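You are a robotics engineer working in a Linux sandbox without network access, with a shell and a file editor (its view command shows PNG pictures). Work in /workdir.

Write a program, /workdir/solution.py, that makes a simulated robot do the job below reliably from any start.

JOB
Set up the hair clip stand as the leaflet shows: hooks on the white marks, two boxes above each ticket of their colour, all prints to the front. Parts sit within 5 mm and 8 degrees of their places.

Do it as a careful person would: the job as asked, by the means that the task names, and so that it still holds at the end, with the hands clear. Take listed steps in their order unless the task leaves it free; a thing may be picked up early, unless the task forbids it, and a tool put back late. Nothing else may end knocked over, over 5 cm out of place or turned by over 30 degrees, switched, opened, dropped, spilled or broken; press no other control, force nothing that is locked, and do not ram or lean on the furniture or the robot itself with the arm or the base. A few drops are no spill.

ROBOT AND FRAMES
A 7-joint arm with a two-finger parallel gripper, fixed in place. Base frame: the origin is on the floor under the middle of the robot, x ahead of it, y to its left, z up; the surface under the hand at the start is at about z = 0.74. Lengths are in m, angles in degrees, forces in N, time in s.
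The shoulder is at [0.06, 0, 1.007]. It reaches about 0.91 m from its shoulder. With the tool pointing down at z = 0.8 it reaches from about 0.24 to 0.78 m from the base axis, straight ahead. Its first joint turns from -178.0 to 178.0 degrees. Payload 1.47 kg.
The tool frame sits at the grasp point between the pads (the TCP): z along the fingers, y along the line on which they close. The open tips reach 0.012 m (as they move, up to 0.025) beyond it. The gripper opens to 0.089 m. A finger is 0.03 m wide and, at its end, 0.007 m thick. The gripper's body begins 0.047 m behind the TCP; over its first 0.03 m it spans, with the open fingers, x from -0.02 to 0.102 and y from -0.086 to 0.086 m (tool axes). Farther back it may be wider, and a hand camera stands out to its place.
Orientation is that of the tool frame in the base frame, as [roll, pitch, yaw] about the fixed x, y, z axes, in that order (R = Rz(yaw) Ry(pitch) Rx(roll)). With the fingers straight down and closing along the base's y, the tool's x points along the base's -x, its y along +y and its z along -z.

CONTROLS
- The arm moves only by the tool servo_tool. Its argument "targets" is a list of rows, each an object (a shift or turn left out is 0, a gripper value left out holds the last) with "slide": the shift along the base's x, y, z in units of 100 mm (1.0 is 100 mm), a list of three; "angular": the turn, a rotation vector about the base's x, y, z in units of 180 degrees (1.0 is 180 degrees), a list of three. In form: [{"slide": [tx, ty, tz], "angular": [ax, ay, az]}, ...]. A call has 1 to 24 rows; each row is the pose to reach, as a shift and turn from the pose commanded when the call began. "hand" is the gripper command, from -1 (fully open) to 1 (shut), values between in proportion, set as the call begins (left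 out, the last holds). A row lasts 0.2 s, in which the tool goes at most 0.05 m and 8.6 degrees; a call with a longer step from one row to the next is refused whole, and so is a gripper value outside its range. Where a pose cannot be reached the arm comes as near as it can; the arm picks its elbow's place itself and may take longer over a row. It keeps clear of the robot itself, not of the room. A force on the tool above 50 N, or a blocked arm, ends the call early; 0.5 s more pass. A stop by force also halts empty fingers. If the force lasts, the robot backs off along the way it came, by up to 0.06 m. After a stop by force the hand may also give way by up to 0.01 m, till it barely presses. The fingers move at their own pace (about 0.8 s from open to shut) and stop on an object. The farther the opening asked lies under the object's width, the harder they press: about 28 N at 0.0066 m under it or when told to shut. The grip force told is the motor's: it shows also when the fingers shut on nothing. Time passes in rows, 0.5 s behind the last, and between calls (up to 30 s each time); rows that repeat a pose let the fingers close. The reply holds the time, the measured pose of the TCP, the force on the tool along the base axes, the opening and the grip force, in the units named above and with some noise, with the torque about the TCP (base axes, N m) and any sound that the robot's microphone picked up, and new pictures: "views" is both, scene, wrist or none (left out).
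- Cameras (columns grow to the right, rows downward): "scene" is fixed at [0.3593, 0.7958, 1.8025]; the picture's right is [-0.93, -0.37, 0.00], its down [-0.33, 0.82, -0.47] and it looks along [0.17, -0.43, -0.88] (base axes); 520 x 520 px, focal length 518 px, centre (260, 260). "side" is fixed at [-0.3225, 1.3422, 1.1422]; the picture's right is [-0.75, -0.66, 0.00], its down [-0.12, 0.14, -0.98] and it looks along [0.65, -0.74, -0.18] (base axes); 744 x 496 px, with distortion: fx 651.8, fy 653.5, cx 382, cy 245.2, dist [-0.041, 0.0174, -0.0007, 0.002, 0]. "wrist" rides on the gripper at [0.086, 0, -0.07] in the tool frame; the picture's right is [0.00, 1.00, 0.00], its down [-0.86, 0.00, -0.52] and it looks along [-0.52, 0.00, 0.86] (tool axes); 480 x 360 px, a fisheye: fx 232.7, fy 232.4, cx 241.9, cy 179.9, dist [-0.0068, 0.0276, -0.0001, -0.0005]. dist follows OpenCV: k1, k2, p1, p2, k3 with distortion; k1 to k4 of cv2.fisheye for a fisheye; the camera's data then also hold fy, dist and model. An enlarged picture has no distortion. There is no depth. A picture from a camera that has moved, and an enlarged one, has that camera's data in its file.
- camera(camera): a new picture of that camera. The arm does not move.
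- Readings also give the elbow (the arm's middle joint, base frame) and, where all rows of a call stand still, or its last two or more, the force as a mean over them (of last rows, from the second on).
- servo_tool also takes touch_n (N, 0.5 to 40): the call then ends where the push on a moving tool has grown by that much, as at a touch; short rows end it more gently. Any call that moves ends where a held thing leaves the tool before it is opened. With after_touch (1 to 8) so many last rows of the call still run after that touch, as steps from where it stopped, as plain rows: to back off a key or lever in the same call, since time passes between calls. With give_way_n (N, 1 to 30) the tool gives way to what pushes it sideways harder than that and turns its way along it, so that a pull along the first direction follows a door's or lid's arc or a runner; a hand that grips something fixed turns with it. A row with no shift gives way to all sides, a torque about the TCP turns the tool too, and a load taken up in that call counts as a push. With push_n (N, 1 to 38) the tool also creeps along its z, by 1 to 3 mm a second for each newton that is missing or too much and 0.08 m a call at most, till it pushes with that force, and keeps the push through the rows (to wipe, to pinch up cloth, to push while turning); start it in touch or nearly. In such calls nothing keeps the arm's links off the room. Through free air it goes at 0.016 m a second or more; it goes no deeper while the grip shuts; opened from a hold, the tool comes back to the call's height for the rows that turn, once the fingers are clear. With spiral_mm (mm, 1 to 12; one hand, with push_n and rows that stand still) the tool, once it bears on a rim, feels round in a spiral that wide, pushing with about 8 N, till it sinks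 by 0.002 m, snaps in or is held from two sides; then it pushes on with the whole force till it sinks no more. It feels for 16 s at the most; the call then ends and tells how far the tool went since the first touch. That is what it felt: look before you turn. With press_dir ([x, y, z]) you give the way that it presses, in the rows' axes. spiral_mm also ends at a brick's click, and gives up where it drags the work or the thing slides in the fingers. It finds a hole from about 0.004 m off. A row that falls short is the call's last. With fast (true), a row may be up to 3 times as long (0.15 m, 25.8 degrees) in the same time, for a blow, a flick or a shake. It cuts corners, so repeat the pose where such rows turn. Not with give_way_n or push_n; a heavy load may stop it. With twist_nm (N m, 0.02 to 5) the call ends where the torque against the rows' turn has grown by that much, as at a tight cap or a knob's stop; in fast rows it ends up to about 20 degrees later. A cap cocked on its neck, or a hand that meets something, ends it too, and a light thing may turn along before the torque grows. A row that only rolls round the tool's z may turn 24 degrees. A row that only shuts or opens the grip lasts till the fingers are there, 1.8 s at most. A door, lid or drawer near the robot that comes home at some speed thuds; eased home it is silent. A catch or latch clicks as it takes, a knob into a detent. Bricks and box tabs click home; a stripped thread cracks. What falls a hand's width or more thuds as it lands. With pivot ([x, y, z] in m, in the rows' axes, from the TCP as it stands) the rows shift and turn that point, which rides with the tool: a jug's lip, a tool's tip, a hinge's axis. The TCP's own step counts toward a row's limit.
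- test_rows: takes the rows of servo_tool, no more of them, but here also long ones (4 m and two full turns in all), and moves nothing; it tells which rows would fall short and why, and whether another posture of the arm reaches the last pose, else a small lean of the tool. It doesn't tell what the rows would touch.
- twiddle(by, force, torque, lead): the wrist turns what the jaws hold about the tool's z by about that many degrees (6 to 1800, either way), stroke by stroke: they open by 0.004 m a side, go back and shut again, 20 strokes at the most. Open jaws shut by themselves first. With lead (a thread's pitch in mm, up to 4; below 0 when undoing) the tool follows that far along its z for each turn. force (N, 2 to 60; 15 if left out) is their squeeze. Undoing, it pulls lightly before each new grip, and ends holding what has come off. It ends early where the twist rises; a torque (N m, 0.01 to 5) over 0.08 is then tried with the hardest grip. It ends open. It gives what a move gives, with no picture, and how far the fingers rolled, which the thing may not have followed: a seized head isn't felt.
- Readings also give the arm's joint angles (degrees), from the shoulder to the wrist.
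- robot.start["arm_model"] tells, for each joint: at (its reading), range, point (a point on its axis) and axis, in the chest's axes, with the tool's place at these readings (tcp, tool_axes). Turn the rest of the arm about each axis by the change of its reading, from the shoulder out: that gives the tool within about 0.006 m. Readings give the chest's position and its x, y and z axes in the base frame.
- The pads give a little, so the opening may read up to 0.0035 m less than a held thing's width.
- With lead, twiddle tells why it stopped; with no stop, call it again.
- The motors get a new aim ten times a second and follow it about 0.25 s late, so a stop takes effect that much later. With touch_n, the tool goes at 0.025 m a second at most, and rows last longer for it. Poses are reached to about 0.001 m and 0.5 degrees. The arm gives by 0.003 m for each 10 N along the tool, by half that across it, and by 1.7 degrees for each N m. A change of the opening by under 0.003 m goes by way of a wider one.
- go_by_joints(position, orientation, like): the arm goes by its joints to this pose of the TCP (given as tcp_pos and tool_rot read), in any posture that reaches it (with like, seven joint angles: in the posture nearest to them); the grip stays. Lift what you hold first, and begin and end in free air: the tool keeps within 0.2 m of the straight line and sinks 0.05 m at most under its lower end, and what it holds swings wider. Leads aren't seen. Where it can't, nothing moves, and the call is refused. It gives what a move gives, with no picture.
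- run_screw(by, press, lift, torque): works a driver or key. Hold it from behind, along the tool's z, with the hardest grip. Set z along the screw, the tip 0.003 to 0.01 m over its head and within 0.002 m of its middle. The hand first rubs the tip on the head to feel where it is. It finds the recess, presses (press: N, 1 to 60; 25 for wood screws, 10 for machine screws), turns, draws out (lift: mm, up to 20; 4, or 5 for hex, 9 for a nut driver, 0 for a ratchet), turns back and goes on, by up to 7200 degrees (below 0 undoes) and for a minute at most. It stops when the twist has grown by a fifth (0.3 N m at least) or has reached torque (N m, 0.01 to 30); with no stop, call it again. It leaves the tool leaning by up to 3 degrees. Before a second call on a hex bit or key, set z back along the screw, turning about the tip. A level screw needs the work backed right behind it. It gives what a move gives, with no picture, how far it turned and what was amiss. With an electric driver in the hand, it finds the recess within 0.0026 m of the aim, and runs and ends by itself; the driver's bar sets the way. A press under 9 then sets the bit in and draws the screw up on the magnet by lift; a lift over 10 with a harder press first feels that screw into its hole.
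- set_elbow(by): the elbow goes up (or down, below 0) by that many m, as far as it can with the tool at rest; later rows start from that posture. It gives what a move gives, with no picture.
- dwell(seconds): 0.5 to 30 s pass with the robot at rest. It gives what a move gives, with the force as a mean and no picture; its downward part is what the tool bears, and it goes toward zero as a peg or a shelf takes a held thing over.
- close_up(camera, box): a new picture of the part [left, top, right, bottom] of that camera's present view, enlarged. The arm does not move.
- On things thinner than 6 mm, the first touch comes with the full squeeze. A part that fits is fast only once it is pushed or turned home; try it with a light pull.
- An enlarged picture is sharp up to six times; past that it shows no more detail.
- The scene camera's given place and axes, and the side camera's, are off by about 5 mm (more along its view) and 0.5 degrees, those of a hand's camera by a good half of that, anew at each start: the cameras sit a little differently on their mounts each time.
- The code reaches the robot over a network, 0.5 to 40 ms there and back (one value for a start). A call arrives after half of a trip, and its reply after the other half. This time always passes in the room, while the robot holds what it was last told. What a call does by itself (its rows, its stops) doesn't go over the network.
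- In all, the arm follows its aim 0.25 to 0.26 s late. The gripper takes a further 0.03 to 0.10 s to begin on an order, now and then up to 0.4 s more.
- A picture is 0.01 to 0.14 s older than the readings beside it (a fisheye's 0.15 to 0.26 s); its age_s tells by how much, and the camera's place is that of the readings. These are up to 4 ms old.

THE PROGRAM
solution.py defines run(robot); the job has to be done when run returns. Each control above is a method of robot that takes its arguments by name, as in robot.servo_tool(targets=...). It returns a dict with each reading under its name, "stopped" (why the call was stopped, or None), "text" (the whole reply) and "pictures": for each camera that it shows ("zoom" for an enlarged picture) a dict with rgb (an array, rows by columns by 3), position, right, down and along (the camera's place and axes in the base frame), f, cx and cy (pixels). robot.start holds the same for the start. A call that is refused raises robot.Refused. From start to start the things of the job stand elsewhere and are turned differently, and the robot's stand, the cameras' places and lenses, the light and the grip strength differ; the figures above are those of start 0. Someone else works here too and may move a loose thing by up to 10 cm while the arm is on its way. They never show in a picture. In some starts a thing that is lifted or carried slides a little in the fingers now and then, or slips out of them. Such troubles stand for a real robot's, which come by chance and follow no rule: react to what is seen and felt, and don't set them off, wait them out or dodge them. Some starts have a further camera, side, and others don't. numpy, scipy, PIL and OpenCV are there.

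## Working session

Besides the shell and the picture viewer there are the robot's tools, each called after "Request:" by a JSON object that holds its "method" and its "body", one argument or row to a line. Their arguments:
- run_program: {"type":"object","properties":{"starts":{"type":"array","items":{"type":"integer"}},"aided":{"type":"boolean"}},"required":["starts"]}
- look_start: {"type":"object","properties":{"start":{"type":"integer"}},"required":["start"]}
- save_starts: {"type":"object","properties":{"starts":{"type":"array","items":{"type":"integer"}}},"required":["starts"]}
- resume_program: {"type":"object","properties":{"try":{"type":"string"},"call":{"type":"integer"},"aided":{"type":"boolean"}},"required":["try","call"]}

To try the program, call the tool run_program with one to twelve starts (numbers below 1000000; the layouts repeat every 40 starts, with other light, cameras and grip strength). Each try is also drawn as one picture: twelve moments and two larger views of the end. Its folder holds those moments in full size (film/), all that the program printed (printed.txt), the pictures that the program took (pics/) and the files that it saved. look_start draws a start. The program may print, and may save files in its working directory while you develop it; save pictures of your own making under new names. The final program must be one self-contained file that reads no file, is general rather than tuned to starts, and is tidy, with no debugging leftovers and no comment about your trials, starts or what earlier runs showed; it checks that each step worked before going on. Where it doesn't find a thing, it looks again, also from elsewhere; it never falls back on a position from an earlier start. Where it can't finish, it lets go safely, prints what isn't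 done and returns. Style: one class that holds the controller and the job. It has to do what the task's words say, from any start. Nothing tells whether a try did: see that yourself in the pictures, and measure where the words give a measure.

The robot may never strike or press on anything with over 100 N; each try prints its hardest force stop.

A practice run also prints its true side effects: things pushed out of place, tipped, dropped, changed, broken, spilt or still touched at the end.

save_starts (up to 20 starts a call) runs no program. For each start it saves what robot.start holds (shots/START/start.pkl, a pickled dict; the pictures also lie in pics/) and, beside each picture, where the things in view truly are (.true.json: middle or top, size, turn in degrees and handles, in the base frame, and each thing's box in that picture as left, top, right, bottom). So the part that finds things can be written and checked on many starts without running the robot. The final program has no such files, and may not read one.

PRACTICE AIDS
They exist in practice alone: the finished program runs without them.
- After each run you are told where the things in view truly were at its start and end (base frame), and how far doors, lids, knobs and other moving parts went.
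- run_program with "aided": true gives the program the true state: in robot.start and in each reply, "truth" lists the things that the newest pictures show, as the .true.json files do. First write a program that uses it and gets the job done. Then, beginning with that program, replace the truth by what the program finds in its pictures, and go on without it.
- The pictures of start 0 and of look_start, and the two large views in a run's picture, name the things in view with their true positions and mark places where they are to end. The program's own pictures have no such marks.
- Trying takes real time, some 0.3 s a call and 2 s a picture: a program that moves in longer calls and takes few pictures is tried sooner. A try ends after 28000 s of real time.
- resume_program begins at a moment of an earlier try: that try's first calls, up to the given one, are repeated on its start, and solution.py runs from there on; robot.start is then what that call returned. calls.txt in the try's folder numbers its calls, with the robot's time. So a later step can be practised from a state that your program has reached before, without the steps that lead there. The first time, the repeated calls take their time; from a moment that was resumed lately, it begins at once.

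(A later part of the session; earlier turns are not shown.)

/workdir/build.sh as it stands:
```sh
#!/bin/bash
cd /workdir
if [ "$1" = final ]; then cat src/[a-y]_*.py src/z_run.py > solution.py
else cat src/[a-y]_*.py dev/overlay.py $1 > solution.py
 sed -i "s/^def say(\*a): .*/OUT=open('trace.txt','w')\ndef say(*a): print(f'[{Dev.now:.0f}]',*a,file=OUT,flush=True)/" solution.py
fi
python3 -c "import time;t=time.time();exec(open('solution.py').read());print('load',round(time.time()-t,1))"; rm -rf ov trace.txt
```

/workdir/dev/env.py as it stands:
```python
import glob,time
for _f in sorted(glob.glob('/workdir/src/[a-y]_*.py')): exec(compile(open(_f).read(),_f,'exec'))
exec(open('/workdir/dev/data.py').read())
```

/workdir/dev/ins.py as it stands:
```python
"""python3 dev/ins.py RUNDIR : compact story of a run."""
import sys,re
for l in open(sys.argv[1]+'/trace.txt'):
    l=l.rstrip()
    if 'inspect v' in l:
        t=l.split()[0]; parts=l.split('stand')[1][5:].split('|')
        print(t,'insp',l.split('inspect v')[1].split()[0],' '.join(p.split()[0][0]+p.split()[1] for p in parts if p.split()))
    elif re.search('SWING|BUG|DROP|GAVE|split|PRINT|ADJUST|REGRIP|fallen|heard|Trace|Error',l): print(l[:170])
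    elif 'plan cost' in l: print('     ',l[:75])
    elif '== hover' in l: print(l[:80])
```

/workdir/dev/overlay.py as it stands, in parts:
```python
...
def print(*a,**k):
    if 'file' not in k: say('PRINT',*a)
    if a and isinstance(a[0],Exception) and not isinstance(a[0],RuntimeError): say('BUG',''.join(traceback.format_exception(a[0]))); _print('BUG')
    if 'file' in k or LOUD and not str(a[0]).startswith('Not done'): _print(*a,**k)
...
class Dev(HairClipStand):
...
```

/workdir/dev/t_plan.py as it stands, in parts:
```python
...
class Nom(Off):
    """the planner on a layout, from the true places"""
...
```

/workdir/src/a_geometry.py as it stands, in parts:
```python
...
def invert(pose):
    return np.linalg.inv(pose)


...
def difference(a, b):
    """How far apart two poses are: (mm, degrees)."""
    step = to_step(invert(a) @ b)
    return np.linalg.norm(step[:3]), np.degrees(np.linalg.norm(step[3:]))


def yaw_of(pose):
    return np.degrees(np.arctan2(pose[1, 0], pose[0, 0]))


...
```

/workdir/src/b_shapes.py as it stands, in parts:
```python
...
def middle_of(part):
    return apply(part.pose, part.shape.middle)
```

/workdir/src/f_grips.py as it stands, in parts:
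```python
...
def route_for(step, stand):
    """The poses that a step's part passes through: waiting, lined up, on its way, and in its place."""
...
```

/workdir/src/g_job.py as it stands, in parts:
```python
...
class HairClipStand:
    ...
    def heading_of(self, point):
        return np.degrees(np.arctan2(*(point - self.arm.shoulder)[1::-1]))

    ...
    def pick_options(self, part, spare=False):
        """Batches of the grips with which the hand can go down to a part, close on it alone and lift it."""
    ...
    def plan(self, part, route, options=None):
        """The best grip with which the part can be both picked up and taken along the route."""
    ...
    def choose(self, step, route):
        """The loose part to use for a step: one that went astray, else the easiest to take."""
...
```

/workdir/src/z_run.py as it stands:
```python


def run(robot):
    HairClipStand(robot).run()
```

```bash
cd /workdir && cat > dev/x_upto.py <<'EOF'

# ---- practice only: the first steps alone
UPTO=1
_survey=Dev.survey
def survey(s,*a):
    _survey(s,*a); s.steps=s.steps[:UPTO]
Dev.survey=survey
EOF
./build.sh dev/x_upto.py; export OMP_NUM_THREADS=1 OPENBLAS_NUM_THREADS=1; cat > /tmp/fb.py <<'EOF'
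exec(open('/workdir/dev/t_plan.py').read())
for n in map(int,sys.argv[1:]):
    t=time.time(); J=Nom(n); st=J.steps[0]; route=route_for(st,J.stand); p=J.choose(st,route)
    pl=J.plan(p,route)
    r=np.linalg.norm((middle_of(p)-J.arm.shoulder)[:2]); ang=(yaw_of(p.pose)-J.heading_of(middle_of(p)))%180
    if not pl: pl=next(iter(J.pick_options(p,True)),None); print(n,round(r),round(ang),'spare only',pl is not None); continue
    d=invert(pl.hold)@pl.reach
    print(n,round(r),round(ang),f'cost {pl.cost:.1f} w{pl.width} o{pl.opening}','hold',np.round(pl.hold[:3,3]),np.round(pl.hold[:3,2],2),'roll',round(difference(pl.hold,pl.reach)[1]),np.round(pl.joints),f'{time.time()-t:.0f}s')
EOF
python3 /tmp/fb.py 4 14 16 18 21 27 & python3 /tmp/fb.py 28 37 19 31 33 35 38; wait
```

```text
load 1.6
4 815 97 cost 13.1 w8.0 o20.0 hold [-0.  0. 25.] [ 0.  0. -1.] roll 27 [62. 55.  0. 68.  7. 31. 77.] 1s
14 842 129 cost 14.6 w8.0 o21.0 hold [47.  0. 28.] [-0.34  0.   -0.94] roll 22 [62. 53.  0. 72. -9. 26. 65.] 0s
16 811 110 cost 9.3 w8.0 o21.0 hold [-3.  0. 25.] [ 0.17  0.   -0.98] roll 22 [  56.   56.    0.   64.   -4.   37. -105.] 2s
18 862 111 spare only True
21 839 96 cost 23.3 w8.0 o19.0 hold [ 3.  0. 28.] [-0.17  0.   -0.98] roll 34 [ 58.  56.   0.  71. -21.  20. 106.] 0s
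27 836 121 cost 14.6 w8.0 o21.0 hold [47.  0. 28.] [-0.34  0.   -0.94] roll 22 [ 67.  54.   0.  70. -17.  29.  80.] 1s
28 858 103 spare only True
37 866 112 spare only True
19 807 120 cost 8.8 w8.0 o21.0 hold [ 7.  0. 28.] [-0.34  0.   -0.94] roll 16 [ 57.  56.   0.  63. -17.  39.  77.] 1s
31 797 143 cost 3.3 w8.0 o22.0 hold [10.  0. 24.] [-0.5   0.   -0.87] roll 0 [ 67.  55.   0.  65. -31.  41.  63.] 1s
33 790 122 cost 5.6 w8.0 o23.0 hold [-10.   0.  23.] [ 0.5   0.   -0.87] roll 8 [ 69.  56.   0.  63. -34.  46.  88.] 3s
35 822 147 cost 5.1 w8.0 o22.0 hold [-30.   0.  25.] [ 0.5   0.   -0.87] roll 0 [ 60.  56.   0.  64. -30.  40.  59.] 0s
38 762 106 cost 5.9 w8.0 o23.0 hold [ 7.  0. 22.] [-0.34  0.   -0.94] roll 8 [ 72.  59.   0.  54. -22.  58.  92.] 4s
```

Request:
{"method": "run_program", "body": {
  "starts": [21,28,18,37,14,27],
  "aided": true
}}

```text
start 21: the program ran to its end; ended at 160 s after 99 calls; force stops 0; side effects: none; picture: runs/025_start21/film.png
truly, at the start (base frame, m): peg stand middle [0.533, 0.158, 0.85], turned 92.0 degrees; hook bar middle [0.517, 0.704, 0.751], turned 153.0 degrees; header sign middle [0.541, -0.228, 0.775], turned 169.0 degrees; bar hook middle [0.454, 0.484, 0.754], turned -143.0 degrees; hair clip box middle [0.345, -0.065, 0.794], turned -97.0 degrees; hair clip box middle [0.476, -0.08, 0.794], turned -97.0 degrees; bar hook middle [0.525, 0.432, 0.773], turned -24.0 degrees; hair clip box middle [0.302, -0.06, 0.794], turned -97.0 degrees; hair clip box middle [0.433, -0.075, 0.794], turned -97.0 degrees; bar hook middle [0.575, 0.41, 0.773], turned -24.0 degrees; hair clip box middle [0.389, -0.07, 0.794], turned -97.0 degrees; hair clip box middle [0.52, -0.085, 0.794], turned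 -97.0 degrees
truly, at the end (base frame, m): peg stand middle [0.533, 0.158, 0.85], turned 92.0 degrees; hook bar middle [0.503, 0.157, 0.901], turned -87.0 degrees; header sign middle [0.541, -0.228, 0.775], turned 169.0 degrees; bar hook middle [0.454, 0.484, 0.754], turned -143.0 degrees; hair clip box middle [0.345, -0.065, 0.794], turned -97.0 degrees; hair clip box middle [0.476, -0.08, 0.794], turned -97.0 degrees; bar hook middle [0.525, 0.432, 0.773], turned -24.0 degrees; hair clip box middle [0.302, -0.06, 0.794], turned -97.0 degrees; hair clip box middle [0.433, -0.075, 0.794], turned -97.0 degrees; bar hook middle [0.575, 0.41, 0.773], turned -24.0 degrees; hair clip box middle [0.389, -0.07, 0.794], turned -97.0 degrees; hair clip box middle [0.52, -0.085, 0.794], turned -97.0 degrees; hook holder middle [0.537, 0.46, 0.762], turned -24.0 degrees; leaflet middle [0.778, 0.543, 0.873], turned -97.0 degrees; slotted carton middle [0.411, -0.072, 0.756], turned -97.0 degrees
the bar slipped out of the fingers
DONE 160s b2

start 28: the program ran to its end; ended at 160 s after 96 calls; force stops 0; side effects: none; picture: runs/025_start28/film.png
truly, at the start (base frame, m): peg stand middle [0.54, 0.27, 0.85], turned 23.0 degrees; hook bar middle [0.455, 0.762, 0.751], turned -14.0 degrees; header sign middle [0.518, -0.179, 0.775], turned 150.0 degrees; bar hook middle [0.318, 0.462, 0.773], turned 26.0 degrees; hair clip box middle [0.408, 0.044, 0.794], turned -93.0 degrees; hair clip box middle [0.54, 0.039, 0.794], turned -93.0 degrees; bar hook middle [0.367, 0.487, 0.773], turned 26.0 degrees; hair clip box middle [0.364, 0.046, 0.794], turned -93.0 degrees; hair clip box middle [0.496, 0.041, 0.794], turned -93.0 degrees; bar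 hook middle [0.417, 0.511, 0.773], turned 26.0 degrees; hair clip box middle [0.452, 0.042, 0.794], turned -93.0 degrees; hair clip box middle [0.584, 0.037, 0.794], turned -93.0 degrees; hook holder middle [0.354, 0.514, 0.762], turned 26.0 degrees
truly, at the end (base frame, m): peg stand middle [0.54, 0.27, 0.85], turned 23.0 degrees; hook bar middle [0.529, 0.298, 0.901], turned -157.0 degrees; header sign middle [0.518, -0.179, 0.775], turned 150.0 degrees; bar hook middle [0.318, 0.462, 0.773], turned 26.0 degrees; hair clip box middle [0.408, 0.044, 0.794], turned -93.0 degrees; hair clip box middle [0.54, 0.039, 0.794], turned -93.0 degrees; bar hook middle [0.367, 0.487, 0.773], turned 26.0 degrees; hair clip box middle [0.364, 0.046, 0.794], turned -93.0 degrees; hair clip box middle [0.496, 0.041, 0.794], turned -93.0 degrees; bar hook middle [0.417, 0.511, 0.773], turned 26.0 degrees; hair clip box middle [0.452, 0.042, 0.794], turned -93.0 degrees; hair clip box middle [0.584, 0.037, 0.794], turned -93.0 degrees; slotted carton middle [0.474, 0.042, 0.756], turned -93.0 degrees; hook holder middle [0.354, 0.514, 0.762], turned 26.0 degrees
DONE 160s b1

start 18: the program ran to its end; ended at 173 s after 101 calls; force stops 0; side effects: none; picture: runs/025_start18/film.png
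truly, at the start (base frame, m): peg stand middle [0.557, -0.351, 0.85], turned 90.0 degrees; hook bar middle [0.921, 0.031, 0.751], turned -67.0 degrees; header sign middle [0.297, -0.601, 0.775], turned 141.0 degrees; bar hook middle [0.61, -0.02, 0.773], turned -41.0 degrees; hair clip box middle [0.299, -0.418, 0.794], turned -136.0 degrees; hair clip box middle [0.39, -0.513, 0.794], turned -136.0 degrees; bar hook middle [0.651, -0.057, 0.773], turned -41.0 degrees; hair clip box middle [0.268, -0.386, 0.794], turned -136.0 degrees; hair clip box middle [0.36, -0.482, 0.794], turned -136.0 degrees; bar hook middle [0.692, -0.093, 0.773], turned -41.0 degrees; hair clip box middle [0.329, -0.45, 0.794], turned -136.0 degrees; hair clip box middle [0.421, -0.545, 0.794], turned -136.0 degrees; slotted carton middle [0.345, -0.466, 0.756], turned -136.0 degrees; sign holder middle [0.297, -0.601, 0.75], turned -39.0 degrees
truly, at the end (base frame, m): peg stand middle [0.557, -0.351, 0.85], turned 90.0 degrees; hook bar middle [0.527, -0.352, 0.901], turned 90.0 degrees; header sign middle [0.297, -0.601, 0.775], turned 141.0 degrees; bar hook middle [0.61, -0.02, 0.773], turned -41.0 degrees; hair clip box middle [0.299, -0.418, 0.794], turned -136.0 degrees; hair clip box middle [0.39, -0.513, 0.794], turned -136.0 degrees; bar hook middle [0.651, -0.057, 0.773], turned -41.0 degrees; hair clip box middle [0.268, -0.386, 0.794], turned -136.0 degrees; hair clip box middle [0.36, -0.482, 0.794], turned -136.0 degrees; bar hook middle [0.692, -0.093, 0.773], turned -41.0 degrees; hair clip box middle [0.329, -0.45, 0.794], turned -136.0 degrees; hair clip box middle [0.421, -0.545, 0.794], turned -136.0 degrees; hook holder middle [0.671, -0.034, 0.762], turned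 -41.0 degrees; slotted carton middle [0.345, -0.466, 0.756], turned -136.0 degrees
DONE 173s b1

start 37: the program ran to its end; ended at 161 s after 95 calls; force stops 0; side effects: none; picture: runs/025_start37/film.png
truly, at the start (base frame, m): peg stand middle [0.266, -0.472, 0.85], turned 7.0 degrees; hook bar middle [0.787, -0.47, 0.751], turned -101.0 degrees; header sign middle [-0.151, -0.378, 0.775], turned 64.0 degrees; bar hook middle [0.526, -0.372, 0.773], turned -72.0 degrees; hair clip box middle [0.044, -0.411, 0.794], turned -177.0 degrees; hair clip box middle [0.052, -0.543, 0.794], turned -177.0 degrees; bar hook middle [0.513, -0.439, 0.752], turned -75.0 degrees; hair clip box middle [0.042, -0.367, 0.794], turned -177.0 degrees; hair clip box middle [0.049, -0.499, 0.794], turned -177.0 degrees; bar hook middle [0.548, -0.496, 0.753], turned -52.0 degrees; hair clip box middle [0.047, -0.455, 0.794], turned -177.0 degrees; hair clip box middle [0.055, -0.587, 0.794], turned -177.0 degrees; slotted carton middle [0.048, -0.477, 0.756], turned -177.0 degrees; sign holder middle [-0.151, -0.378, 0.75], turned -116.0 degrees
truly, at the end (base frame, m): peg stand middle [0.266, -0.472, 0.85], turned 7.0 degrees; hook bar middle [0.263, -0.442, 0.901], turned -173.0 degrees; header sign middle [-0.151, -0.378, 0.775], turned 64.0 degrees; bar hook middle [0.526, -0.372, 0.773], turned -72.0 degrees; hair clip box middle [0.044, -0.411, 0.794], turned -177.0 degrees; hair clip box middle [0.052, -0.543, 0.794], turned -177.0 degrees; bar hook middle [0.513, -0.439, 0.752], turned -75.0 degrees; hair clip box middle [0.042, -0.367, 0.794], turned -177.0 degrees; hair clip box middle [0.049, -0.499, 0.794], turned -177.0 degrees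; bar hook middle [0.548, -0.496, 0.753], turned -52.0 degrees; hair clip box middle [0.047, -0.455, 0.794], turned -177.0 degrees; hair clip box middle [0.055, -0.587, 0.794], turned -177.0 degrees; hook holder middle [0.571, -0.415, 0.762], turned -72.0 degrees; slotted carton middle [0.048, -0.477, 0.756], turned -177.0 degrees; leaflet middle [0.579, -0.744, 0.873], turned 174.0 degrees
DONE 161s b1

start 14: the program ran to its end; ended at 120 s after 69 calls; force stops 0; side effects: none; picture: runs/025_start14/film.png
truly, at the start (base frame, m): peg stand middle [0.502, 0.228, 0.85], turned 89.0 degrees; hook bar middle [0.493, 0.722, 0.751], turned 8.0 degrees; header sign middle [0.46, -0.197, 0.775], turned -166.0 degrees; bar hook middle [0.328, 0.463, 0.773], turned 30.0 degrees; hair clip box middle [0.409, -0.024, 0.794], turned -111.0 degrees; hair clip box middle [0.532, -0.071, 0.794], turned -111.0 degrees; bar hook middle [0.376, 0.49, 0.773], turned 30.0 degrees; hair clip box middle [0.368, -0.008, 0.794], turned -111.0 degrees; hair clip box middle [0.491, -0.055, 0.794], turned -111.0 degrees; bar hook middle [0.423, 0.518, 0.773], turned 30.0 degrees; hair clip box middle [0.45, -0.04, 0.794], turned -111.0 degrees; hair clip box middle [0.573, -0.086, 0.794], turned -111.0 degrees; slotted carton middle [0.47, -0.047, 0.756], turned -111.0 degrees
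truly, at the end (base frame, m): peg stand middle [0.502, 0.228, 0.85], turned 89.0 degrees; hook bar middle [0.472, 0.229, 0.901], turned 89.0 degrees; header sign middle [0.46, -0.197, 0.775], turned -166.0 degrees; bar hook middle [0.328, 0.463, 0.773], turned 30.0 degrees; hair clip box middle [0.409, -0.024, 0.794], turned -111.0 degrees; hair clip box middle [0.532, -0.071, 0.794], turned -111.0 degrees; bar hook middle [0.376, 0.49, 0.773], turned 30.0 degrees; hair clip box middle [0.368, -0.008, 0.794], turned -111.0 degrees; hair clip box middle [0.491, -0.055, 0.794], turned -111.0 degrees; bar hook middle [0.423, 0.518, 0.773], turned 30.0 degrees; hair clip box middle [0.45, -0.04, 0.794], turned -111.0 degrees; hair clip box middle [0.573, -0.086, 0.794], turned -111.0 degrees; hook holder middle [0.36, 0.517, 0.762], turned 30.0 degrees; leaflet middle [0.767, 0.575, 0.873], turned -87.0 degrees
DONE 120s b1

start 27: the program ran to its end; ended at 127 s after 72 calls; force stops 0; side effects: none; picture: runs/025_start27/film.png
truly, at the start (base frame, m): peg stand middle [0.505, 0.326, 0.85], turned 169.0 degrees; hook bar middle [0.442, 0.744, 0.751], turned 4.0 degrees; header sign middle [0.52, -0.117, 0.775], turned 179.0 degrees; bar hook middle [0.285, 0.523, 0.752], turned -26.0 degrees; hair clip box middle [0.447, 0.0, 0.794], turned -100.0 degrees; hair clip box middle [0.577, -0.022, 0.794], turned -100.0 degrees; bar hook middle [0.362, 0.524, 0.773], turned -27.0 degrees; hair clip box middle [0.404, 0.008, 0.794], turned -100.0 degrees; hair clip box middle [0.534, -0.015, 0.794], turned -100.0 degrees; bar hook middle [0.411, 0.499, 0.773], turned -27.0 degrees; hair clip box middle [0.49, -0.007, 0.794], turned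 -100.0 degrees; hair clip box middle [0.62, -0.03, 0.794], turned -100.0 degrees; hook holder middle [0.376, 0.551, 0.762], turned -27.0 degrees
truly, at the end (base frame, m): peg stand middle [0.505, 0.326, 0.85], turned 169.0 degrees; hook bar middle [0.499, 0.297, 0.901], turned 169.0 degrees; header sign middle [0.52, -0.117, 0.775], turned 179.0 degrees; bar hook middle [0.285, 0.523, 0.752], turned -26.0 degrees; hair clip box middle [0.447, 0.0, 0.794], turned -100.0 degrees; hair clip box middle [0.577, -0.022, 0.794], turned -100.0 degrees; bar hook middle [0.362, 0.524, 0.773], turned -27.0 degrees; hair clip box middle [0.404, 0.008, 0.794], turned -100.0 degrees; hair clip box middle [0.534, -0.015, 0.794], turned -100.0 degrees; bar hook middle [0.411, 0.499, 0.773], turned -27.0 degrees; hair clip box middle [0.49, -0.007, 0.794], turned -100.0 degrees; hair clip box middle [0.62, -0.03, 0.794], turned -100.0 degrees; hook holder middle [0.376, 0.551, 0.762], turned -27.0 degrees
DONE 127s b1
```

```bash
cd /workdir; for s in 21 28 18 37; do echo == $s; python3 dev/ins.py runs/025_start$s; done; grep -n -A14 'plan cost' runs/025_start21/trace.txt | head -50 | cut -c1-200
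```

```text
== 21
[83] == hover bar [518.6 703.8 750.2] [  0.    0.  -27.4] s=0.88/1137 call 42
      [92] plan cost 26.4 [ -0. -13.  22.] [ 0.    0.59 -0.81] [57. 55.  0. 73. 1
[98] PRINT the bar slipped out of the fingers
[112] insp 21 
[119] == hover bar [520.8 707.  751.8] [ -0.8   0.  -27.8] s=0.88/706 call 64
      [124] plan cost 26.5 [ -3. -15.  22.] [ 0.17  0.61 -0.78] [ 57.  55.   0.  
[135]   split jump [ 54.  58.   8.  56. -26.  30. -76.] [34. 29.  4. 75. -8. 58. 13.]
[138]   split jump [34. 29.  4. 74. -8. 58. 12.] [ 14.  -1.   0.  93.  10.  86. 101.]
[160] insp 34 b0.6
== 28
[77] == REGRIP bar [455.5 763.6 751. ] [ -0.   -0.  -13.6] s=0.86/948
[77] == hover bar [455.5 763.6 751. ] [ -0.   -0.  -13.6] s=0.86/948 call 40
      [91] plan cost 35.0 [-115.  -13.   22.] [ 0.    0.59 -0.81] [70. 55.  0. 73
[98]   split jump [71. 61. -2. 57. 13. 27. 74.] [60. 63. 18. 51. -8. 46. 15.]
[100]   split jump [61. 63. 17. 51. -7. 46. 15.] [ 49.  65.  39.  45. -29.  65. -45.]
[102]   split jump [ 49.  64.  38.  46. -28.  64. -44.] [  38.   66.   59.   40.  -49.   83. -104.]
[104]   split jump [  38.   65.   56.   41.  -46.   82. -104.] [  27.   68.   80.   33.  -70.  103. -164.]
[126] == hover bar [460.  411.6 751.9] [-1.   0.3 44.8] s=0.90/853 call 66
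      [133] plan cost 0.9 [-0.  0. 20.] [ 0.  0. -1.] [ 46.  29.   0. 101.  -1.  
[160] insp 30 b0.9
== 18
[86] == REGRIP bar [923.   31.3 750. ] [  0.   -0.  -66.5] s=0.79/1279
[86] == hover bar [923.   31.3 750. ] [  0.   -0.  -66.5] s=0.79/1279 call 42
      [98] plan cost 28.7 [-118.  -12.   25.] [ 0.17  0.51 -0.84] [10. 54.  0. 73
[136] == hover bar [ 420.3 -201.   751.9] [ 0.  -0.5 45. ] s=0.86/657 call 67
      [142] plan cost 1.5 [-3.  0. 23.] [ 0.17  0.   -0.98] [-35.   0.   0. 142. 
[173] insp 30 b-0.8
== 37
[81] == REGRIP bar [ 788.1 -470.2  749.7] [   0.   -0. -101.] s=0.82/973
[81] == hover bar [ 788.1 -470.2  749.7] [   0.   -0. -101.] s=0.82/973 call 42
      [94] plan cost 30.1 [-118.  -12.   25.] [ 0.17  0.51 -0.84] [-25.  54.   0.
[126] == hover bar [ 279.8 -300.5  751.9] [   1.4   -0.1 -179.8] s=0.88/714 call
      [131] plan cost 1.0 [-0.  0. 20.] [ 0.  0. -1.] [-53.  -6.   0. 149.  -1.  
[161] insp 30 b0.3
38:[92] plan cost 26.4 [ -0. -13.  22.] [ 0.    0.59 -0.81] [57. 55.  0. 73. 13. 16. 73.]
39-[95]   slide free end-goal [-0.3 -0.1  0.2] F [-0.3 -0.2 -0.4] T [ 0.    0.02 -0.01]
40-[95]   TRUTH new hook bar [0.52, 0.708, 0.75] 153.0 38
41-[96]   grip 8.1 F [0.1, -0.3, 0.9]
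42-[98] PRINT the bar slipped out of the fingers
43-[102]   slide free end-goal [-1.   1.  -0.5] F [-0.2  0.   0.2] T [ 0.02 -0.02  0.01]
44-[112]   inspect v 21 stand 0.84 
45-[112]    errs 
46-[119] found bar holder [457.  589.9 743.4] [  0.   0. 180.] s=0.87/149 c=0.87 v 25 ERR [-1.   0.1 -1.6] y0 t0
47-[119] found bar [520.8 707.  751.8] [  0.8  -0.  152.2] s=0.88/706 c=0.81 v 25 ERR [-0.7 -0.4  0.8] y152 t0
48-[119] == hover bar [520.8 707.  751.8] [ -0.8   0.  -27.8] s=0.88/706 call 64
49-[124]   fit bar [520.7 706.9 751.8] [ -0.8   0.  -27.3] s=0.73/527 d [-0.1 -0.2 -0. ] [-0.  -0.   0.5] v [28, 29] ERR [0.6 0.2 0.8] y152 t0
50:[124] plan cost 26.5 [ -3. -15.  22.] [ 0.17  0.61 -0.78] [ 57.  55.   0.  73. -28.  15. -67.]
51-[127]   trim [ 0.4 -0.7 -0.9] [0.4 0.5 0.3]
52-[129]   slide free end-goal [ 0.5 -0.9  0.4] F [0.3 0.7 0. ] T [-0.   -0.01 -0.  ]
53-[130]   trim [0.9 0.5 0.4] [-0.4  0.2  0.1]
54-[131]   grip 8.1 F [1.3, 0.5, 0.6]
55-[135]   jump [ 54.  58.   7.  56. -23.  30. -77.] got [ 54.  58.   8.  56. -26.  30. -76.] err [ 1.1 -1.5  1.2] [-0.06 -0.05 -0.06]
56-[135]   split jump [ 54.  58.   8.  56. -26.  30. -76.] [34. 29.  4. 75. -8. 58. 13.]
57-[138]   split jump [34. 29.  4. 74. -8. 58. 12.] [ 14.  -1.   0.  93.  10.  86. 101.]
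58-[141]   fit bar [ 515.1  157.9 1096.1] [ 0.1 -0.6 92.9] s=0.92/132 d [-0.1 -0.2 -0. ] [ 0.  -0.7  0.2] v [30, 31] ERR [-0.1 -0.1  1.1] y-87 t1
59-[141]   fit stand [533.8 156.9 849.8] [-0.   0.1 92.5] s=0.78/224 d [-0.8 -0.3 -0. ] [ 0. -0. -0.] v [30] ERR [-1.1 -0.7 -0.2] y92 t0
60-[143]   fit bar [515.7 156.4 966.2] [-0.2  0.3 92.6] s=0.98/129 d [-0.2  0.   0.4] [-0.   0.4 -0.1] v [32, 33] ERR [-0.6 -0.6  1.2] y-87 t0
61-[143]   fit stand [533.1 158.  849.8] [-0.   0.1 92.4] s=0.87/345 d [ 1.1  0.7 -0. ] [ 0. -0. -0.] v [32, 33] ERR [-0.  -0.1 -0.2] y92 t0
62-[146]   trim [-0.1  0.7 -0.2] [-0.1  0.5  0.1]
63-[148]   slide free end-goal [ 0.2 -0.3  2.6] F [-0.4  0.7  3.9] T [ 0.06 -0.21  0.09]
64-[160]   inspect v 34 stand 0.83 ba 0.6 0.6 1.8 s90
```

```bash
cd /workdir && for f in runs/0{17,18,19,20,21,23,24}_start*/trace.txt; do if grep -q "slipped out" $f && ! grep -q DROP $f; then echo "== $f"; grep -E "grip [0-9]|slipped out|fallen [a-z]" $f | grep -B1 -A1 "slipped out" | cut -c1-150; fi; done; grep -c . runs/022*/printed.txt; cat runs/022*/printed.txt | head
```

```text
== runs/017_start12/trace.txt
[198]   grip 15.7 F [0.1, 0.2, 0.4]
[200] PRINT the hook slipped out of the fingers
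== runs/018_start25/trace.txt
[84]   grip 8.2 F [0.6, -0.2, 0.5]
[93] PRINT the bar slipped out of the fingers
== runs/020_start25/trace.txt
[90]   grip 8.0 F [1.1, 0.9, -0.3]
[96] PRINT the bar slipped out of the fingers
[118] fallen bar [582.8 242.1 753.9] [-91.9  -0.6 -79.3] s=0.90/640 c=0.87 ERR [1.  0.1 0.7] y-79 t90 v 25 3
--
[159]   grip 21.7 F [-0.7, 0.8, 0.5]
[168] PRINT the bar slipped out of the fingers
[185] fallen bar [514.4 224.5 754.9] [-90.1   0.2 -64.4] s=0.92/796 c=0.60 ERR [ 0.7 -1.   0.2] y-64 t90 v 38 3
== runs/020_start5/trace.txt
[423]   grip 54.9 F [0.7, 0.8, -0.2]
[456] PRINT the box slipped out of the fingers
[479] fallen box/purple [454.2 422.1 748.4] [-89.2  -0.9  23.3] s=0.89/434 c=0.78 ERR [ 0.2 -0.4 -0. ] y-157 t90 v 113 3
--
[558]   grip 54.9 F [0.1, -0.2, 0.7]
[563] PRINT the box slipped out of the fingers
[602]   grip 54.8 F [0.0, 0.4, 0.2]
== runs/024_start21/trace.txt
[95]   grip 8.0 F [-0.6, 0.3, 3.0]
[97] PRINT the bar slipped out of the fingers
[130]   grip 0.0 F [-0.4, 0.4, 0.1]
== runs/024_start26/trace.txt
[520]   grip 3.8 F [-0.2, -0.2, 1.0]
[523] PRINT the sign slipped out of the fingers
[548] fallen sign [ 604.4 -428.2  753.6] [-110.3   -0.    25.6] s=0.94/233 c=0.65 ERR [-0.6 -0.5 -0.1] y-154 t110 v 133 3
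== runs/024_start28/trace.txt
[92]   grip 8.2 F [-0.4, 0.7, 1.3]
[93] PRINT the bar slipped out of the fingers
[141] fallen bar [460.3 788.9 744.6] [-95.1  -0.  165.4] s=0.95/766 c=0.68 ERR [ 0.9 -0.5 -0.8] y-15 t90 v 32 3
runs/022_start3/printed.txt:0
runs/022_start6/printed.txt:2
runs/022_start8/printed.txt:1
runs/022_start9/printed.txt:13
the bar is not where it was
the hook slipped out of the fingers
the hook slipped out of the fingers
the bar is not on the stand
the box is not where it was
the box is not where it was
the box is not where it was
the box is not where it was
the box is not where it was
the box is not where it was
```

```bash
cd /workdir && ls runs/024_start26/ runs/024_start26/film; tail -60 runs/024_start26/trace.txt | cut -c1-190
```

```text
runs/024_start26/:
calls.txt
film
film.png
log.pkl
pics
printed.txt
solution.py
trace.txt

runs/024_start26/film:
00_0s.png
01_24s.png
02_53s.png
03_93s.png
04_121s.png
05_153s.png
06_192s.png
07_239s.png
08_299s.png
09_414s.png
10_513s.png
11_630s.png
[452]   way margin 1.06 stops 5 leads 2
[453]   fit box/purple [766.5 -49.3 863.8] [-0.  -7.9 54.6] s=0.73/236 d [-0.1 -0.3 -0. ] [-0.1 -0.  -0. ] v [111, 112] ERR [-0.4  0.3  0.8] y55 t8
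[453]   fit stand [684.3   2.7 850.5] [-0.   0.  54.6] s=0.79/143 d [ 0.1  0.6 -0. ] [ 0. -0.  0.] v [111, 112] ERR [-0.7  0.4  0.5] y55 t0
[457]   slide free end-goal [1.  0.2 0.9] F [-0.5 -0.3  1.6] T [0.02 0.01 0.  ]
[457]   TRUTH new hair clip box [0.711, -0.015, 0.854] 55.0 1
[466]   inspect v 113 stand 0.78 ba 0.7 -0.3 1.8 s81 | ho -0.9 -0.0 3.9 s76 | ho -0.8 0.2 4.1 s80 | ho 0.1 -0.3 4.4 s80 | bo 0.6 -0.5 4.9 s76 | bo -0.0 -0.5 1.1 s76 | bo -0.1 -0.5 1.6 s38 | 
[466]    errs [-1.   0.2  0.4] y-125 t2 [-1.4  0.9  1.9] y55 t4 [-0.5  0.7  1.9] y55 t4 [-1.   0.1  1.3] y55 t4 [-1.2  0.8 -0.9] y59 t2 [-1.2 -0.2 -0.2] y55 t1 [-1.2  0.3 -0.2] y55 t1 [-1.4 
[466] == hover box/pink [ 605.8 -263.4  794.4] [  0.    0.  -86.8] s=0.76/361 call 320
[479]   fit box/pink [ 603.1 -263.7  794.4] [  0.   0. -87.] s=0.92/272 d [ 0.1 -2.7  0. ] [ 0.   0.  -0.2] v [117, 118] ERR [ 0.7 -1.   0.4] y-87 t0
[479]   print box 0.60
[479] plan cost 4.1 [ 0. -3. 80.] [-0.   -0.17 -0.98] [-24.  40.   0.  72.  -5.  77. -26.]
[482]   slide free end-goal [ 0.4 -0.5 -0.1] F [-0.1 -0.9 -0.7] T [0.02 0.   0.01]
[484]   grip 54.7 F [-0.1, -0.4, 0.2]
[490]   fit box/pink [ 714.2 -123.4  993.5] [ 0.2  0.1 54.7] s=0.82/236 d [0.  0.6 0.2] [ 0.3 -0.  -0. ] v [119, 120] ERR [ 0.4 -1.2  0.5] y55 t0
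[490]   print box 0.25
[490]   fit stand [684.5   2.5 850.5] [-0.   0.  54.6] s=0.92/131 d [ 0.1  0.3 -0. ] [ 0.  0. -0.] v [119] ERR [-0.7  0.1  0.5] y55 t0
[492]   fit box/pink [ 713.6 -123.2  863.6] [ 0.1 -0.1 54.6] s=0.79/236 d [-0.   0.3  0.3] [ 0.1 -0.   0. ] v [121, 122] ERR [ 0.2 -0.6  0.6] y55 t0
[492]   fit stand [684.6   3.  850.5] [-0.   0.  54.6] s=0.93/60 d [0.4 0.2 0. ] [ 0. -0.  0.] v [121, 122] ERR [-0.3  0.3  0.5] y55 t0
[495]   trim [-0.  -0.1  0.7] [-0.  -0.1  0.4]
[497]   slide free end-goal [ 1.  -0.   0.5] F [0.2 0.  1.5] T [-0.01  0.01  0.01]
[510]   inspect v 123 stand 0.82 ba 0.7 -0.3 1.8 s81 | ho -0.9 0.3 4.0 s80 | ho -0.7 0.2 4.0 s85 | ho 0.1 0.0 4.3 s80 | bo 0.5 -0.3 5.0 s81 | bo -0.1 -0.6 1.0 s77 | bo -0.8 -0.3 1.7 s80 | bo
[510]    errs [-0.8  0.3  0.4] y-125 t2 [-1.2  1.   2.1] y55 t4 [-0.3  0.8  2.1] y55 t4 [-0.8  0.2  1.7] y55 t4 [-1.1  0.7 -0.3] y59 t2 [-1.1 -0.1 -0.1] y55 t1 [-1.1 -0.2  0.1] y55 t1 [-0.7 
[510] == hover sign [ 623.3 -464.2  775.7] [  -0.1    0.1 -154.6] s=0.93/199 call 347
[513]   TRUTH new small bubble bottle [0.571, -0.91, 0.799] 34.0 0
[516]   fit sign [ 623.9 -463.7  775.7] [  -0.1    0.1 -154.7] s=1.00/94 d [-0.7 -0.1 -0. ] [ 0.   0.  -0.1] v [127, 128] ERR [0.4 0.6 0.7] y-155 t0
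[516] plan cost 3.0 [ 3.  0. 53.] [-0.17  0.   -0.98] [-43.  61.   0.  44.  10.  72. -71.]
[519]   slide free end-goal [ 0.5 -0.1  0.2] F [-0.2  0.4 -0.6] T [ 0.01 -0.02  0.02]
[520]   grip 3.8 F [-0.2, -0.2, 1.0]
[520]   TRUTH new header sign [0.605, -0.428, 0.753] -154.0 110
[523]   stopped: stopped in row 6: the held thing left the tool; th [1.2, 0.6, 0.5] at [0.6199, -0.4655, 0.8683] call 355
[523] PRINT the sign slipped out of the fingers
[528]   slide free end-goal [-1.2  1.8  0.5] F [ 0.9 -0.6 -0.8] T [-0.04 -0.   -0.05]
[537]   inspect v 129 stand 0.83 ba 0.7 -0.3 1.8 s81 | ho -0.7 -0.2 3.8 s81 | ho -0.7 0.1 4.1 s83 | ho 0.2 -0.6 4.3 s86 | bo 0.6 -0.0 5.0 s84 | bo -0.0 -0.6 1.0 s78 | bo -0.4 0.1 1.3 s42 | b
[537]    errs [-0.8  0.2  0.4] y-125 t2 [-1.1  1.1  1.8] y55 t4 [-0.4  0.8  1.8] y55 t4 [-0.9 -0.1  1. ] y55 t4 [-1.1  0.6 -0.8] y59 t2 [-1.1 -0.2 -0.4] y55 t1 [-1.1  0.1  0.3] y55 t1 [-0.6 
[548] found sign holder [ 623.3 -463.5  750.8] [  -0.1   -0.  -154.4] s=0.61/267 c=0.87 v 133 ERR [0.8 0.1 0.8] y26 t0
[548] found no sign
[548] fallen sign [ 604.4 -428.2  753.6] [-110.3   -0.    25.6] s=0.94/233 c=0.65 ERR [-0.6 -0.5 -0.1] y-154 t110 v 133 3
[561]   TRUTH new small bubble bottle [0.486, -0.91, 0.799] 34.0 0
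[568] found no sign
[568] fallen sign [ 604.5 -428.2  753.6] [-110.5   -0.1   25.6] s=0.86/620 c=0.81 ERR [-0.5 -0.6 -0.2] y-154 t110 v 133 7
[568]   print sign -2.65
[568] == REGRIP sign [ 604.5 -428.2  753.6] [ 110.5    0.1 -154.4] s=0.86/620
[568] PRINT there is no way to grip the sign
[576]   slide free end-goal [ 0.3  0.1 -1.4] F [ 0.9 -0.4 -0.5] T [0.02 0.03 0.01]
[584]   inspect v 140 stand 0.85 ba 0.7 -0.3 1.8 s81 | ho -0.6 -0.4 3.7 s81 | ho -0.8 -0.1 4.1 s83 | ho 0.9 0.8 4.3 s85 | bo 0.5 -1.4 5.0 s85 | bo -0.1 -0.6 1.0 s75 | bo -0.5 0.2 1.2 s45 | b
[584]    errs [-0.8  0.2  0.4] y-125 t2 [-1.1  1.   1.7] y55 t4 [-0.5  0.7  1.6] y55 t4 [-0.3 -0.2  2.5] y55 t4 [-1.   0.7 -0.7] y59 t2 [-1.1 -0.2 -0.5] y55 t1 [-1.2  0.1  0.2] y55 t1 [-0.5 
[596] found sign holder [ 623.7 -463.6  750.6] [  -0.     0.  -154.4] s=0.52/280 c=0.83 v 144 ERR [0.5 0.4 0.6] y26 t0
[596] found no sign
[596] fallen sign [ 604.4 -428.3  753.6] [-110.3   -0.1   25.6] s=0.96/284 c=0.55 ERR [-0.6 -0.5 -0.2] y-154 t110 v 144 3
[614] found no sign
[614] fallen sign [ 604.4 -428.3  753.5] [-110.6   -0.    25.6] s=0.89/671 c=0.85 ERR [-0.6 -0.4 -0.2] y-154 t110 v 144 7
[614]   print sign -2.66
[614] == REGRIP sign [ 604.4 -428.3  753.5] [ 110.6    0.  -154.4] s=0.89/671
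[614] PRINT there is no way to grip the sign
[622]   slide free end-goal [ 0.2 -0.3  0. ] F [-0.2 -0.4  0.1] T [-0.02  0.06  0.  ]
[630]   inspect v 151 stand 0.81 ba 0.7 -0.3 1.8 s81 | ho -0.6 -0.3 3.8 s78 | ho -0.7 0.1 3.7 s83 | ho 0.8 1.0 4.3 s80 | bo 0.5 -1.6 5.0 s85 | bo -0.1 -0.3 1.0 s76 | bo -0.8 -0.3 1.6 s78 | b
[630]    errs [-1.   0.1  0.4] y-125 t2 [-1.2  0.9  1.7] y55 t4 [-0.7  0.6  2.1] y55 t4 [-0.4 -0.3  2.7] y55 t4 [-1.1  0.6 -0.7] y59 t2 [-1.1 -0.3 -0.2] y55 t1 [-1.4 -0.3  0.2] y55 t1 [-0.6 
[630] GAVE UP sign
[630] PRINT Not done: the sign is not in its place.
[630] mount [-1.3  1.   1.3  1.5 -0.9 -7. ] real 1323s
```

```bash
cd /workdir && ./build.sh
```

```text
load 1.6
```

Request:
{"method": "run_program", "body": {
  "starts": [16,19,22,29,32,36],
  "aided": true
}}

```text
start 16: the program ran to its end; ended at 509 s after 351 calls; force stops 0; side effects: none; picture: runs/026_start16/film.png
truly, at the start (base frame, m): peg stand middle [0.59, 0.24, 0.85], turned -14.0 degrees; hook bar middle [0.515, 0.671, 0.755], turned -14.0 degrees; header sign middle [0.471, -0.203, 0.775], turned 175.0 degrees; bar hook middle [0.396, 0.521, 0.773], turned -32.0 degrees; hair clip box middle [0.372, -0.061, 0.794], turned -64.0 degrees; hair clip box middle [0.49, -0.002, 0.794], turned -64.0 degrees; bar hook middle [0.442, 0.491, 0.773], turned -32.0 degrees; hair clip box middle [0.332, -0.08, 0.794], turned -64.0 degrees; hair clip box middle [0.45, -0.021, 0.794], turned -64.0 degrees; bar hook middle [0.489, 0.462, 0.773], turned -32.0 degrees; hair clip box middle [0.411, -0.041, 0.794], turned -64.0 degrees; hair clip box middle [0.529, 0.018, 0.794], turned -64.0 degrees; slotted carton middle [0.431, -0.031, 0.756], turned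 -64.0 degrees; hook holder middle [0.458, 0.517, 0.762], turned -32.0 degrees
truly, at the end (base frame, m): peg stand middle [0.59, 0.24, 0.85], turned -14.0 degrees; hook bar middle [0.598, 0.269, 0.901], turned -14.0 degrees; header sign middle [0.603, 0.294, 0.971], turned -14.0 degrees; bar hook middle [0.587, 0.23, 0.898], turned -14.0 degrees; hair clip box middle [0.5, 0.23, 0.854], turned -15.0 degrees; hair clip box middle [0.505, 0.252, 0.853], turned -14.0 degrees; bar hook middle [0.505, 0.251, 0.898], turned -14.0 degrees; hair clip box middle [0.582, 0.21, 0.854], turned -14.0 degrees; hair clip box middle [0.588, 0.233, 0.853], turned -14.0 degrees; bar hook middle [0.67, 0.209, 0.898], turned -14.0 degrees; hair clip box middle [0.665, 0.189, 0.854], turned -14.0 degrees; hair clip box middle [0.671, 0.211, 0.853], turned -14.0 degrees; slotted carton middle [0.431, -0.031, 0.756], turned -63.0 degrees
DONE 509s b1 h1 h1 h1 b1 b1 b1 b1 b1 b1 s1

start 19: the program ran to its end; ended at 543 s after 359 calls; force stops 0; side effects: none; picture: runs/026_start19/film.png
truly, at the start (base frame, m): peg stand middle [0.524, 0.199, 0.85], turned 158.0 degrees; hook bar middle [0.54, 0.649, 0.751], turned 174.0 degrees; header sign middle [0.477, -0.304, 0.775], turned -179.0 degrees; bar hook middle [0.446, 0.416, 0.773], turned -8.0 degrees; hair clip box middle [0.487, -0.068, 0.794], turned -69.0 degrees; hair clip box middle [0.61, -0.019, 0.794], turned -69.0 degrees; bar hook middle [0.501, 0.409, 0.773], turned -8.0 degrees; hair clip box middle [0.446, -0.084, 0.794], turned -69.0 degrees; hair clip box middle [0.569, -0.036, 0.794], turned -69.0 degrees; bar hook middle [0.555, 0.401, 0.773], turned -8.0 degrees; hair clip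 box middle [0.528, -0.052, 0.794], turned -69.0 degrees; hair clip box middle [0.651, -0.003, 0.794], turned -69.0 degrees
truly, at the end (base frame, m): peg stand middle [0.524, 0.199, 0.85], turned 158.0 degrees; hook bar middle [0.513, 0.172, 0.901], turned 158.0 degrees; header sign middle [0.504, 0.149, 0.971], turned 158.0 degrees; bar hook middle [0.528, 0.209, 0.898], turned 158.0 degrees; hair clip box middle [0.615, 0.196, 0.854], turned 158.0 degrees; hair clip box middle [0.607, 0.176, 0.853], turned 158.0 degrees; bar hook middle [0.607, 0.178, 0.898], turned 158.0 degrees; hair clip box middle [0.528, 0.207, 0.853], turned 158.0 degrees; hair clip box middle [0.535, 0.226, 0.854], turned 158.0 degrees; bar hook middle [0.45, 0.24, 0.898], turned 158.0 degrees; hair clip box middle [0.449, 0.239, 0.853], turned 158.0 degrees; hair clip box middle [0.457, 0.26, 0.854], turned 158.0 degrees; slotted carton middle [0.548, -0.044, 0.756], turned -69.0 degrees; hook holder middle [0.504, 0.438, 0.762], turned -7.0 degrees; leaflet middle [0.819, 0.485, 0.873], turned -89.0 degrees
DONE 543s b1 h1 h1 h1 b1 b1 b1 b1 b1 b1 s1

start 22: the program ran to its end; ended at 519 s after 346 calls; force stops 0; side effects: none; picture: runs/026_start22/film.png
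truly, at the start (base frame, m): peg stand middle [0.542, 0.284, 0.85], turned -166.0 degrees; hook bar middle [0.244, 0.514, 0.751], turned 85.0 degrees; header sign middle [0.393, -0.093, 0.775], turned 157.0 degrees; bar hook middle [0.317, 0.525, 0.773], turned -31.0 degrees; hair clip box middle [0.468, 0.043, 0.794], turned -91.0 degrees; hair clip box middle [0.6, 0.04, 0.794], turned -91.0 degrees; bar hook middle [0.364, 0.496, 0.773], turned -31.0 degrees; hair clip box middle [0.424, 0.043, 0.794], turned -91.0 degrees; hair clip box middle [0.556, 0.041, 0.794], turned -91.0 degrees; bar hook middle [0.41, 0.468, 0.773], turned -31.0 degrees; hair clip box middle [0.512, 0.042, 0.794], turned -91.0 degrees; hair clip box middle [0.644, 0.039, 0.794], turned -91.0 degrees; slotted carton middle [0.534, 0.041, 0.756], turned -91.0 degrees
truly, at the end (base frame, m): peg stand middle [0.542, 0.284, 0.85], turned -166.0 degrees; hook bar middle [0.55, 0.255, 0.901], turned 14.0 degrees; header sign middle [0.556, 0.23, 0.971], turned -166.0 degrees; bar hook middle [0.458, 0.273, 0.898], turned -166.0 degrees; hair clip box middle [0.616, 0.331, 0.854], turned -166.0 degrees; hair clip box middle [0.622, 0.31, 0.853], turned -166.0 degrees; bar hook middle [0.54, 0.294, 0.898], turned -166.0 degrees; hair clip box middle [0.541, 0.29, 0.853], turned -166.0 degrees; hair clip box middle [0.535, 0.313, 0.854], turned -166.0 degrees; bar hook middle [0.621, 0.314, 0.898], turned -166.0 degrees; hair clip box middle [0.453, 0.292, 0.854], turned -166.0 degrees; hair clip box middle [0.459, 0.271, 0.853], turned -166.0 degrees; slotted carton middle [0.534, 0.041, 0.756], turned -91.0 degrees; hook holder middle [0.379, 0.523, 0.762], turned -31.0 degrees
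DONE 520s b1 h1 h1 h1 b1 b1 b1 b1 b1 b1 s1

start 29: the program ran to its end; ended at 258 s after 144 calls; force stops 0; side effects: none; picture: runs/026_start29/film.png
truly, at the start (base frame, m): peg stand middle [0.473, 0.154, 0.85], turned 31.0 degrees; hook bar middle [0.288, 0.448, 0.751], turned -87.0 degrees; header sign middle [0.555, -0.184, 0.775], turned -154.0 degrees; bar hook middle [0.374, 0.468, 0.773], turned 5.0 degrees; hair clip box middle [0.426, -0.045, 0.794], turned -89.0 degrees; hair clip box middle [0.558, -0.043, 0.794], turned -89.0 degrees; bar hook middle [0.429, 0.473, 0.773], turned 5.0 degrees; hair clip box middle [0.382, -0.046, 0.794], turned -89.0 degrees; hair clip box middle [0.514, -0.043, 0.794], turned -89.0 degrees; bar hook middle [0.484, 0.477, 0.773], turned 5.0 degrees; hair clip box middle [0.47, -0.044, 0.794], turned -89.0 degrees; hair clip box middle [0.602, -0.042, 0.794], turned -89.0 degrees; hook holder middle [0.427, 0.503, 0.762], turned 5.0 degrees
truly, at the end (base frame, m): peg stand middle [0.473, 0.154, 0.85], turned 31.0 degrees; hook bar middle [0.48, 0.362, 0.744], turned 3.0 degrees; header sign middle [0.555, -0.184, 0.775], turned -154.0 degrees; bar hook middle [0.374, 0.468, 0.773], turned 5.0 degrees; hair clip box middle [0.426, -0.045, 0.794], turned -89.0 degrees; hair clip box middle [0.558, -0.043, 0.794], turned -89.0 degrees; bar hook middle [0.429, 0.473, 0.773], turned 5.0 degrees; hair clip box middle [0.382, -0.046, 0.794], turned -89.0 degrees; hair clip box middle [0.514, -0.043, 0.794], turned -89.0 degrees; bar hook middle [0.484, 0.477, 0.773], turned 5.0 degrees; hair clip box middle [0.47, -0.044, 0.794], turned -89.0 degrees; hair clip box middle [0.602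, -0.042, 0.794], turned -89.0 degrees; slotted carton middle [0.492, -0.044, 0.756], turned -89.0 degrees; sign holder middle [0.555, -0.184, 0.75], turned 26.0 degrees
the bar slipped out of the fingers
there is no way to grip the bar
the bar did not go in
DONE 258s b3 h0 h0 h0 b0 b0 b0 b0 b0 b0 s0

start 32: the program ran to its end; ended at 584 s after 368 calls; force stops 0; side effects: none; picture: runs/026_start32/film.png
truly, at the start (base frame, m): peg stand middle [0.504, 0.133, 0.85], turned 143.0 degrees; hook bar middle [0.61, 0.471, 0.751], turned -89.0 degrees; header sign middle [0.508, -0.239, 0.775], turned 164.0 degrees; bar hook middle [0.401, 0.434, 0.773], turned -28.0 degrees; hair clip box middle [0.408, -0.098, 0.794], turned -92.0 degrees; hair clip box middle [0.54, -0.102, 0.794], turned -92.0 degrees; bar hook middle [0.447, 0.387, 0.752], turned -34.0 degrees; hair clip box middle [0.364, -0.097, 0.794], turned -92.0 degrees; hair clip box middle [0.496, -0.101, 0.794], turned -92.0 degrees; bar hook middle [0.499, 0.383, 0.773], turned -28.0 degrees; hair clip box middle [0.452, -0.1, 0.794], turned -92.0 degrees; hair clip box middle [0.584, -0.103, 0.794], turned -92.0 degrees; hook holder middle [0.464, 0.436, 0.762], turned -28.0 degrees
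truly, at the end (base frame, m): peg stand middle [0.504, 0.133, 0.85], turned 143.0 degrees; hook bar middle [0.487, 0.108, 0.901], turned 143.0 degrees; header sign middle [0.508, -0.239, 0.775], turned 164.0 degrees; bar hook middle [0.51, 0.142, 0.898], turned 143.0 degrees; hair clip box middle [0.51, -0.027, 0.748], turned 77.0 degrees; hair clip box middle [0.539, -0.102, 0.794], turned -92.0 degrees; bar hook middle [0.443, 0.191, 0.899], turned 143.0 degrees; hair clip box middle [0.363, -0.097, 0.794], turned -92.0 degrees; hair clip box middle [0.509, 0.141, 0.853], turned 143.0 degrees; bar hook middle [0.579, 0.09, 0.898], turned 143.0 degrees; hair clip box middle [0.451, -0.1, 0.794], turned -92.0 degrees; hair clip box middle [0.583, -0.103, 0.794], turned -92.0 degrees; hook holder middle [0.465, 0.437, 0.762], turned -27.0 degrees; slotted carton middle [0.473, -0.1, 0.756], turned -92.0 degrees
the hook slipped out of the fingers
the hook slipped out of the fingers
the box slipped out of the fingers
there is no way to grip the box
there is no way to grip the box
DONE 584s b1 h3 h2 h1 b1 b3 b0 b0 b0 b0 s0

start 36: the program ran to its end; ended at 544 s after 358 calls; force stops 0; side effects: none; picture: runs/026_start36/film.png
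truly, at the start (base frame, m): peg stand middle [0.668, 0.034, 0.85], turned -177.0 degrees; hook bar middle [0.539, 0.471, 0.755], turned -3.0 degrees; header sign middle [0.577, -0.348, 0.775], turned -164.0 degrees; bar hook middle [0.439, 0.284, 0.773], turned 20.0 degrees; hair clip box middle [0.527, -0.135, 0.794], turned -110.0 degrees; hair clip box middle [0.651, -0.181, 0.794], turned -110.0 degrees; bar hook middle [0.49, 0.303, 0.773], turned 20.0 degrees; hair clip box middle [0.486, -0.12, 0.794], turned -110.0 degrees; hair clip box middle [0.609, -0.166, 0.794], turned -110.0 degrees; bar hook middle [0.542, 0.321, 0.773], turned 20.0 degrees; hair clip box middle [0.568, -0.15, 0.794], turned -110.0 degrees; hair clip box middle [0.692, -0.196, 0.794], turned -110.0 degrees; slotted carton middle [0.589, -0.158, 0.756], turned -110.0 degrees; sign holder middle [0.577, -0.348, 0.75], turned 16.0 degrees
truly, at the end (base frame, m): peg stand middle [0.668, 0.034, 0.85], turned -177.0 degrees; hook bar middle [0.67, 0.004, 0.901], turned 3.0 degrees; header sign middle [0.671, -0.021, 0.971], turned -177.0 degrees; bar hook middle [0.581, 0.04, 0.898], turned -177.0 degrees; hair clip box middle [0.752, 0.045, 0.853], turned -177.0 degrees; hair clip box middle [0.751, 0.069, 0.854], turned -177.0 degrees; bar hook middle [0.666, 0.044, 0.898], turned -177.0 degrees; hair clip box middle [0.665, 0.063, 0.854], turned -177.0 degrees; hair clip box middle [0.666, 0.042, 0.853], turned -177.0 degrees; bar hook middle [0.752, 0.049, 0.898], turned -177.0 degrees; hair clip box middle [0.582, 0.036, 0.853], turned -177.0 degrees; hair clip box middle [0.58, 0.06, 0.854], turned -177.0 degrees; slotted carton middle [0.588, -0.158, 0.756], turned -110.0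 degrees
DONE 544s b1 h1 h1 h1 b1 b1 b1 b1 b1 b1 s1
```

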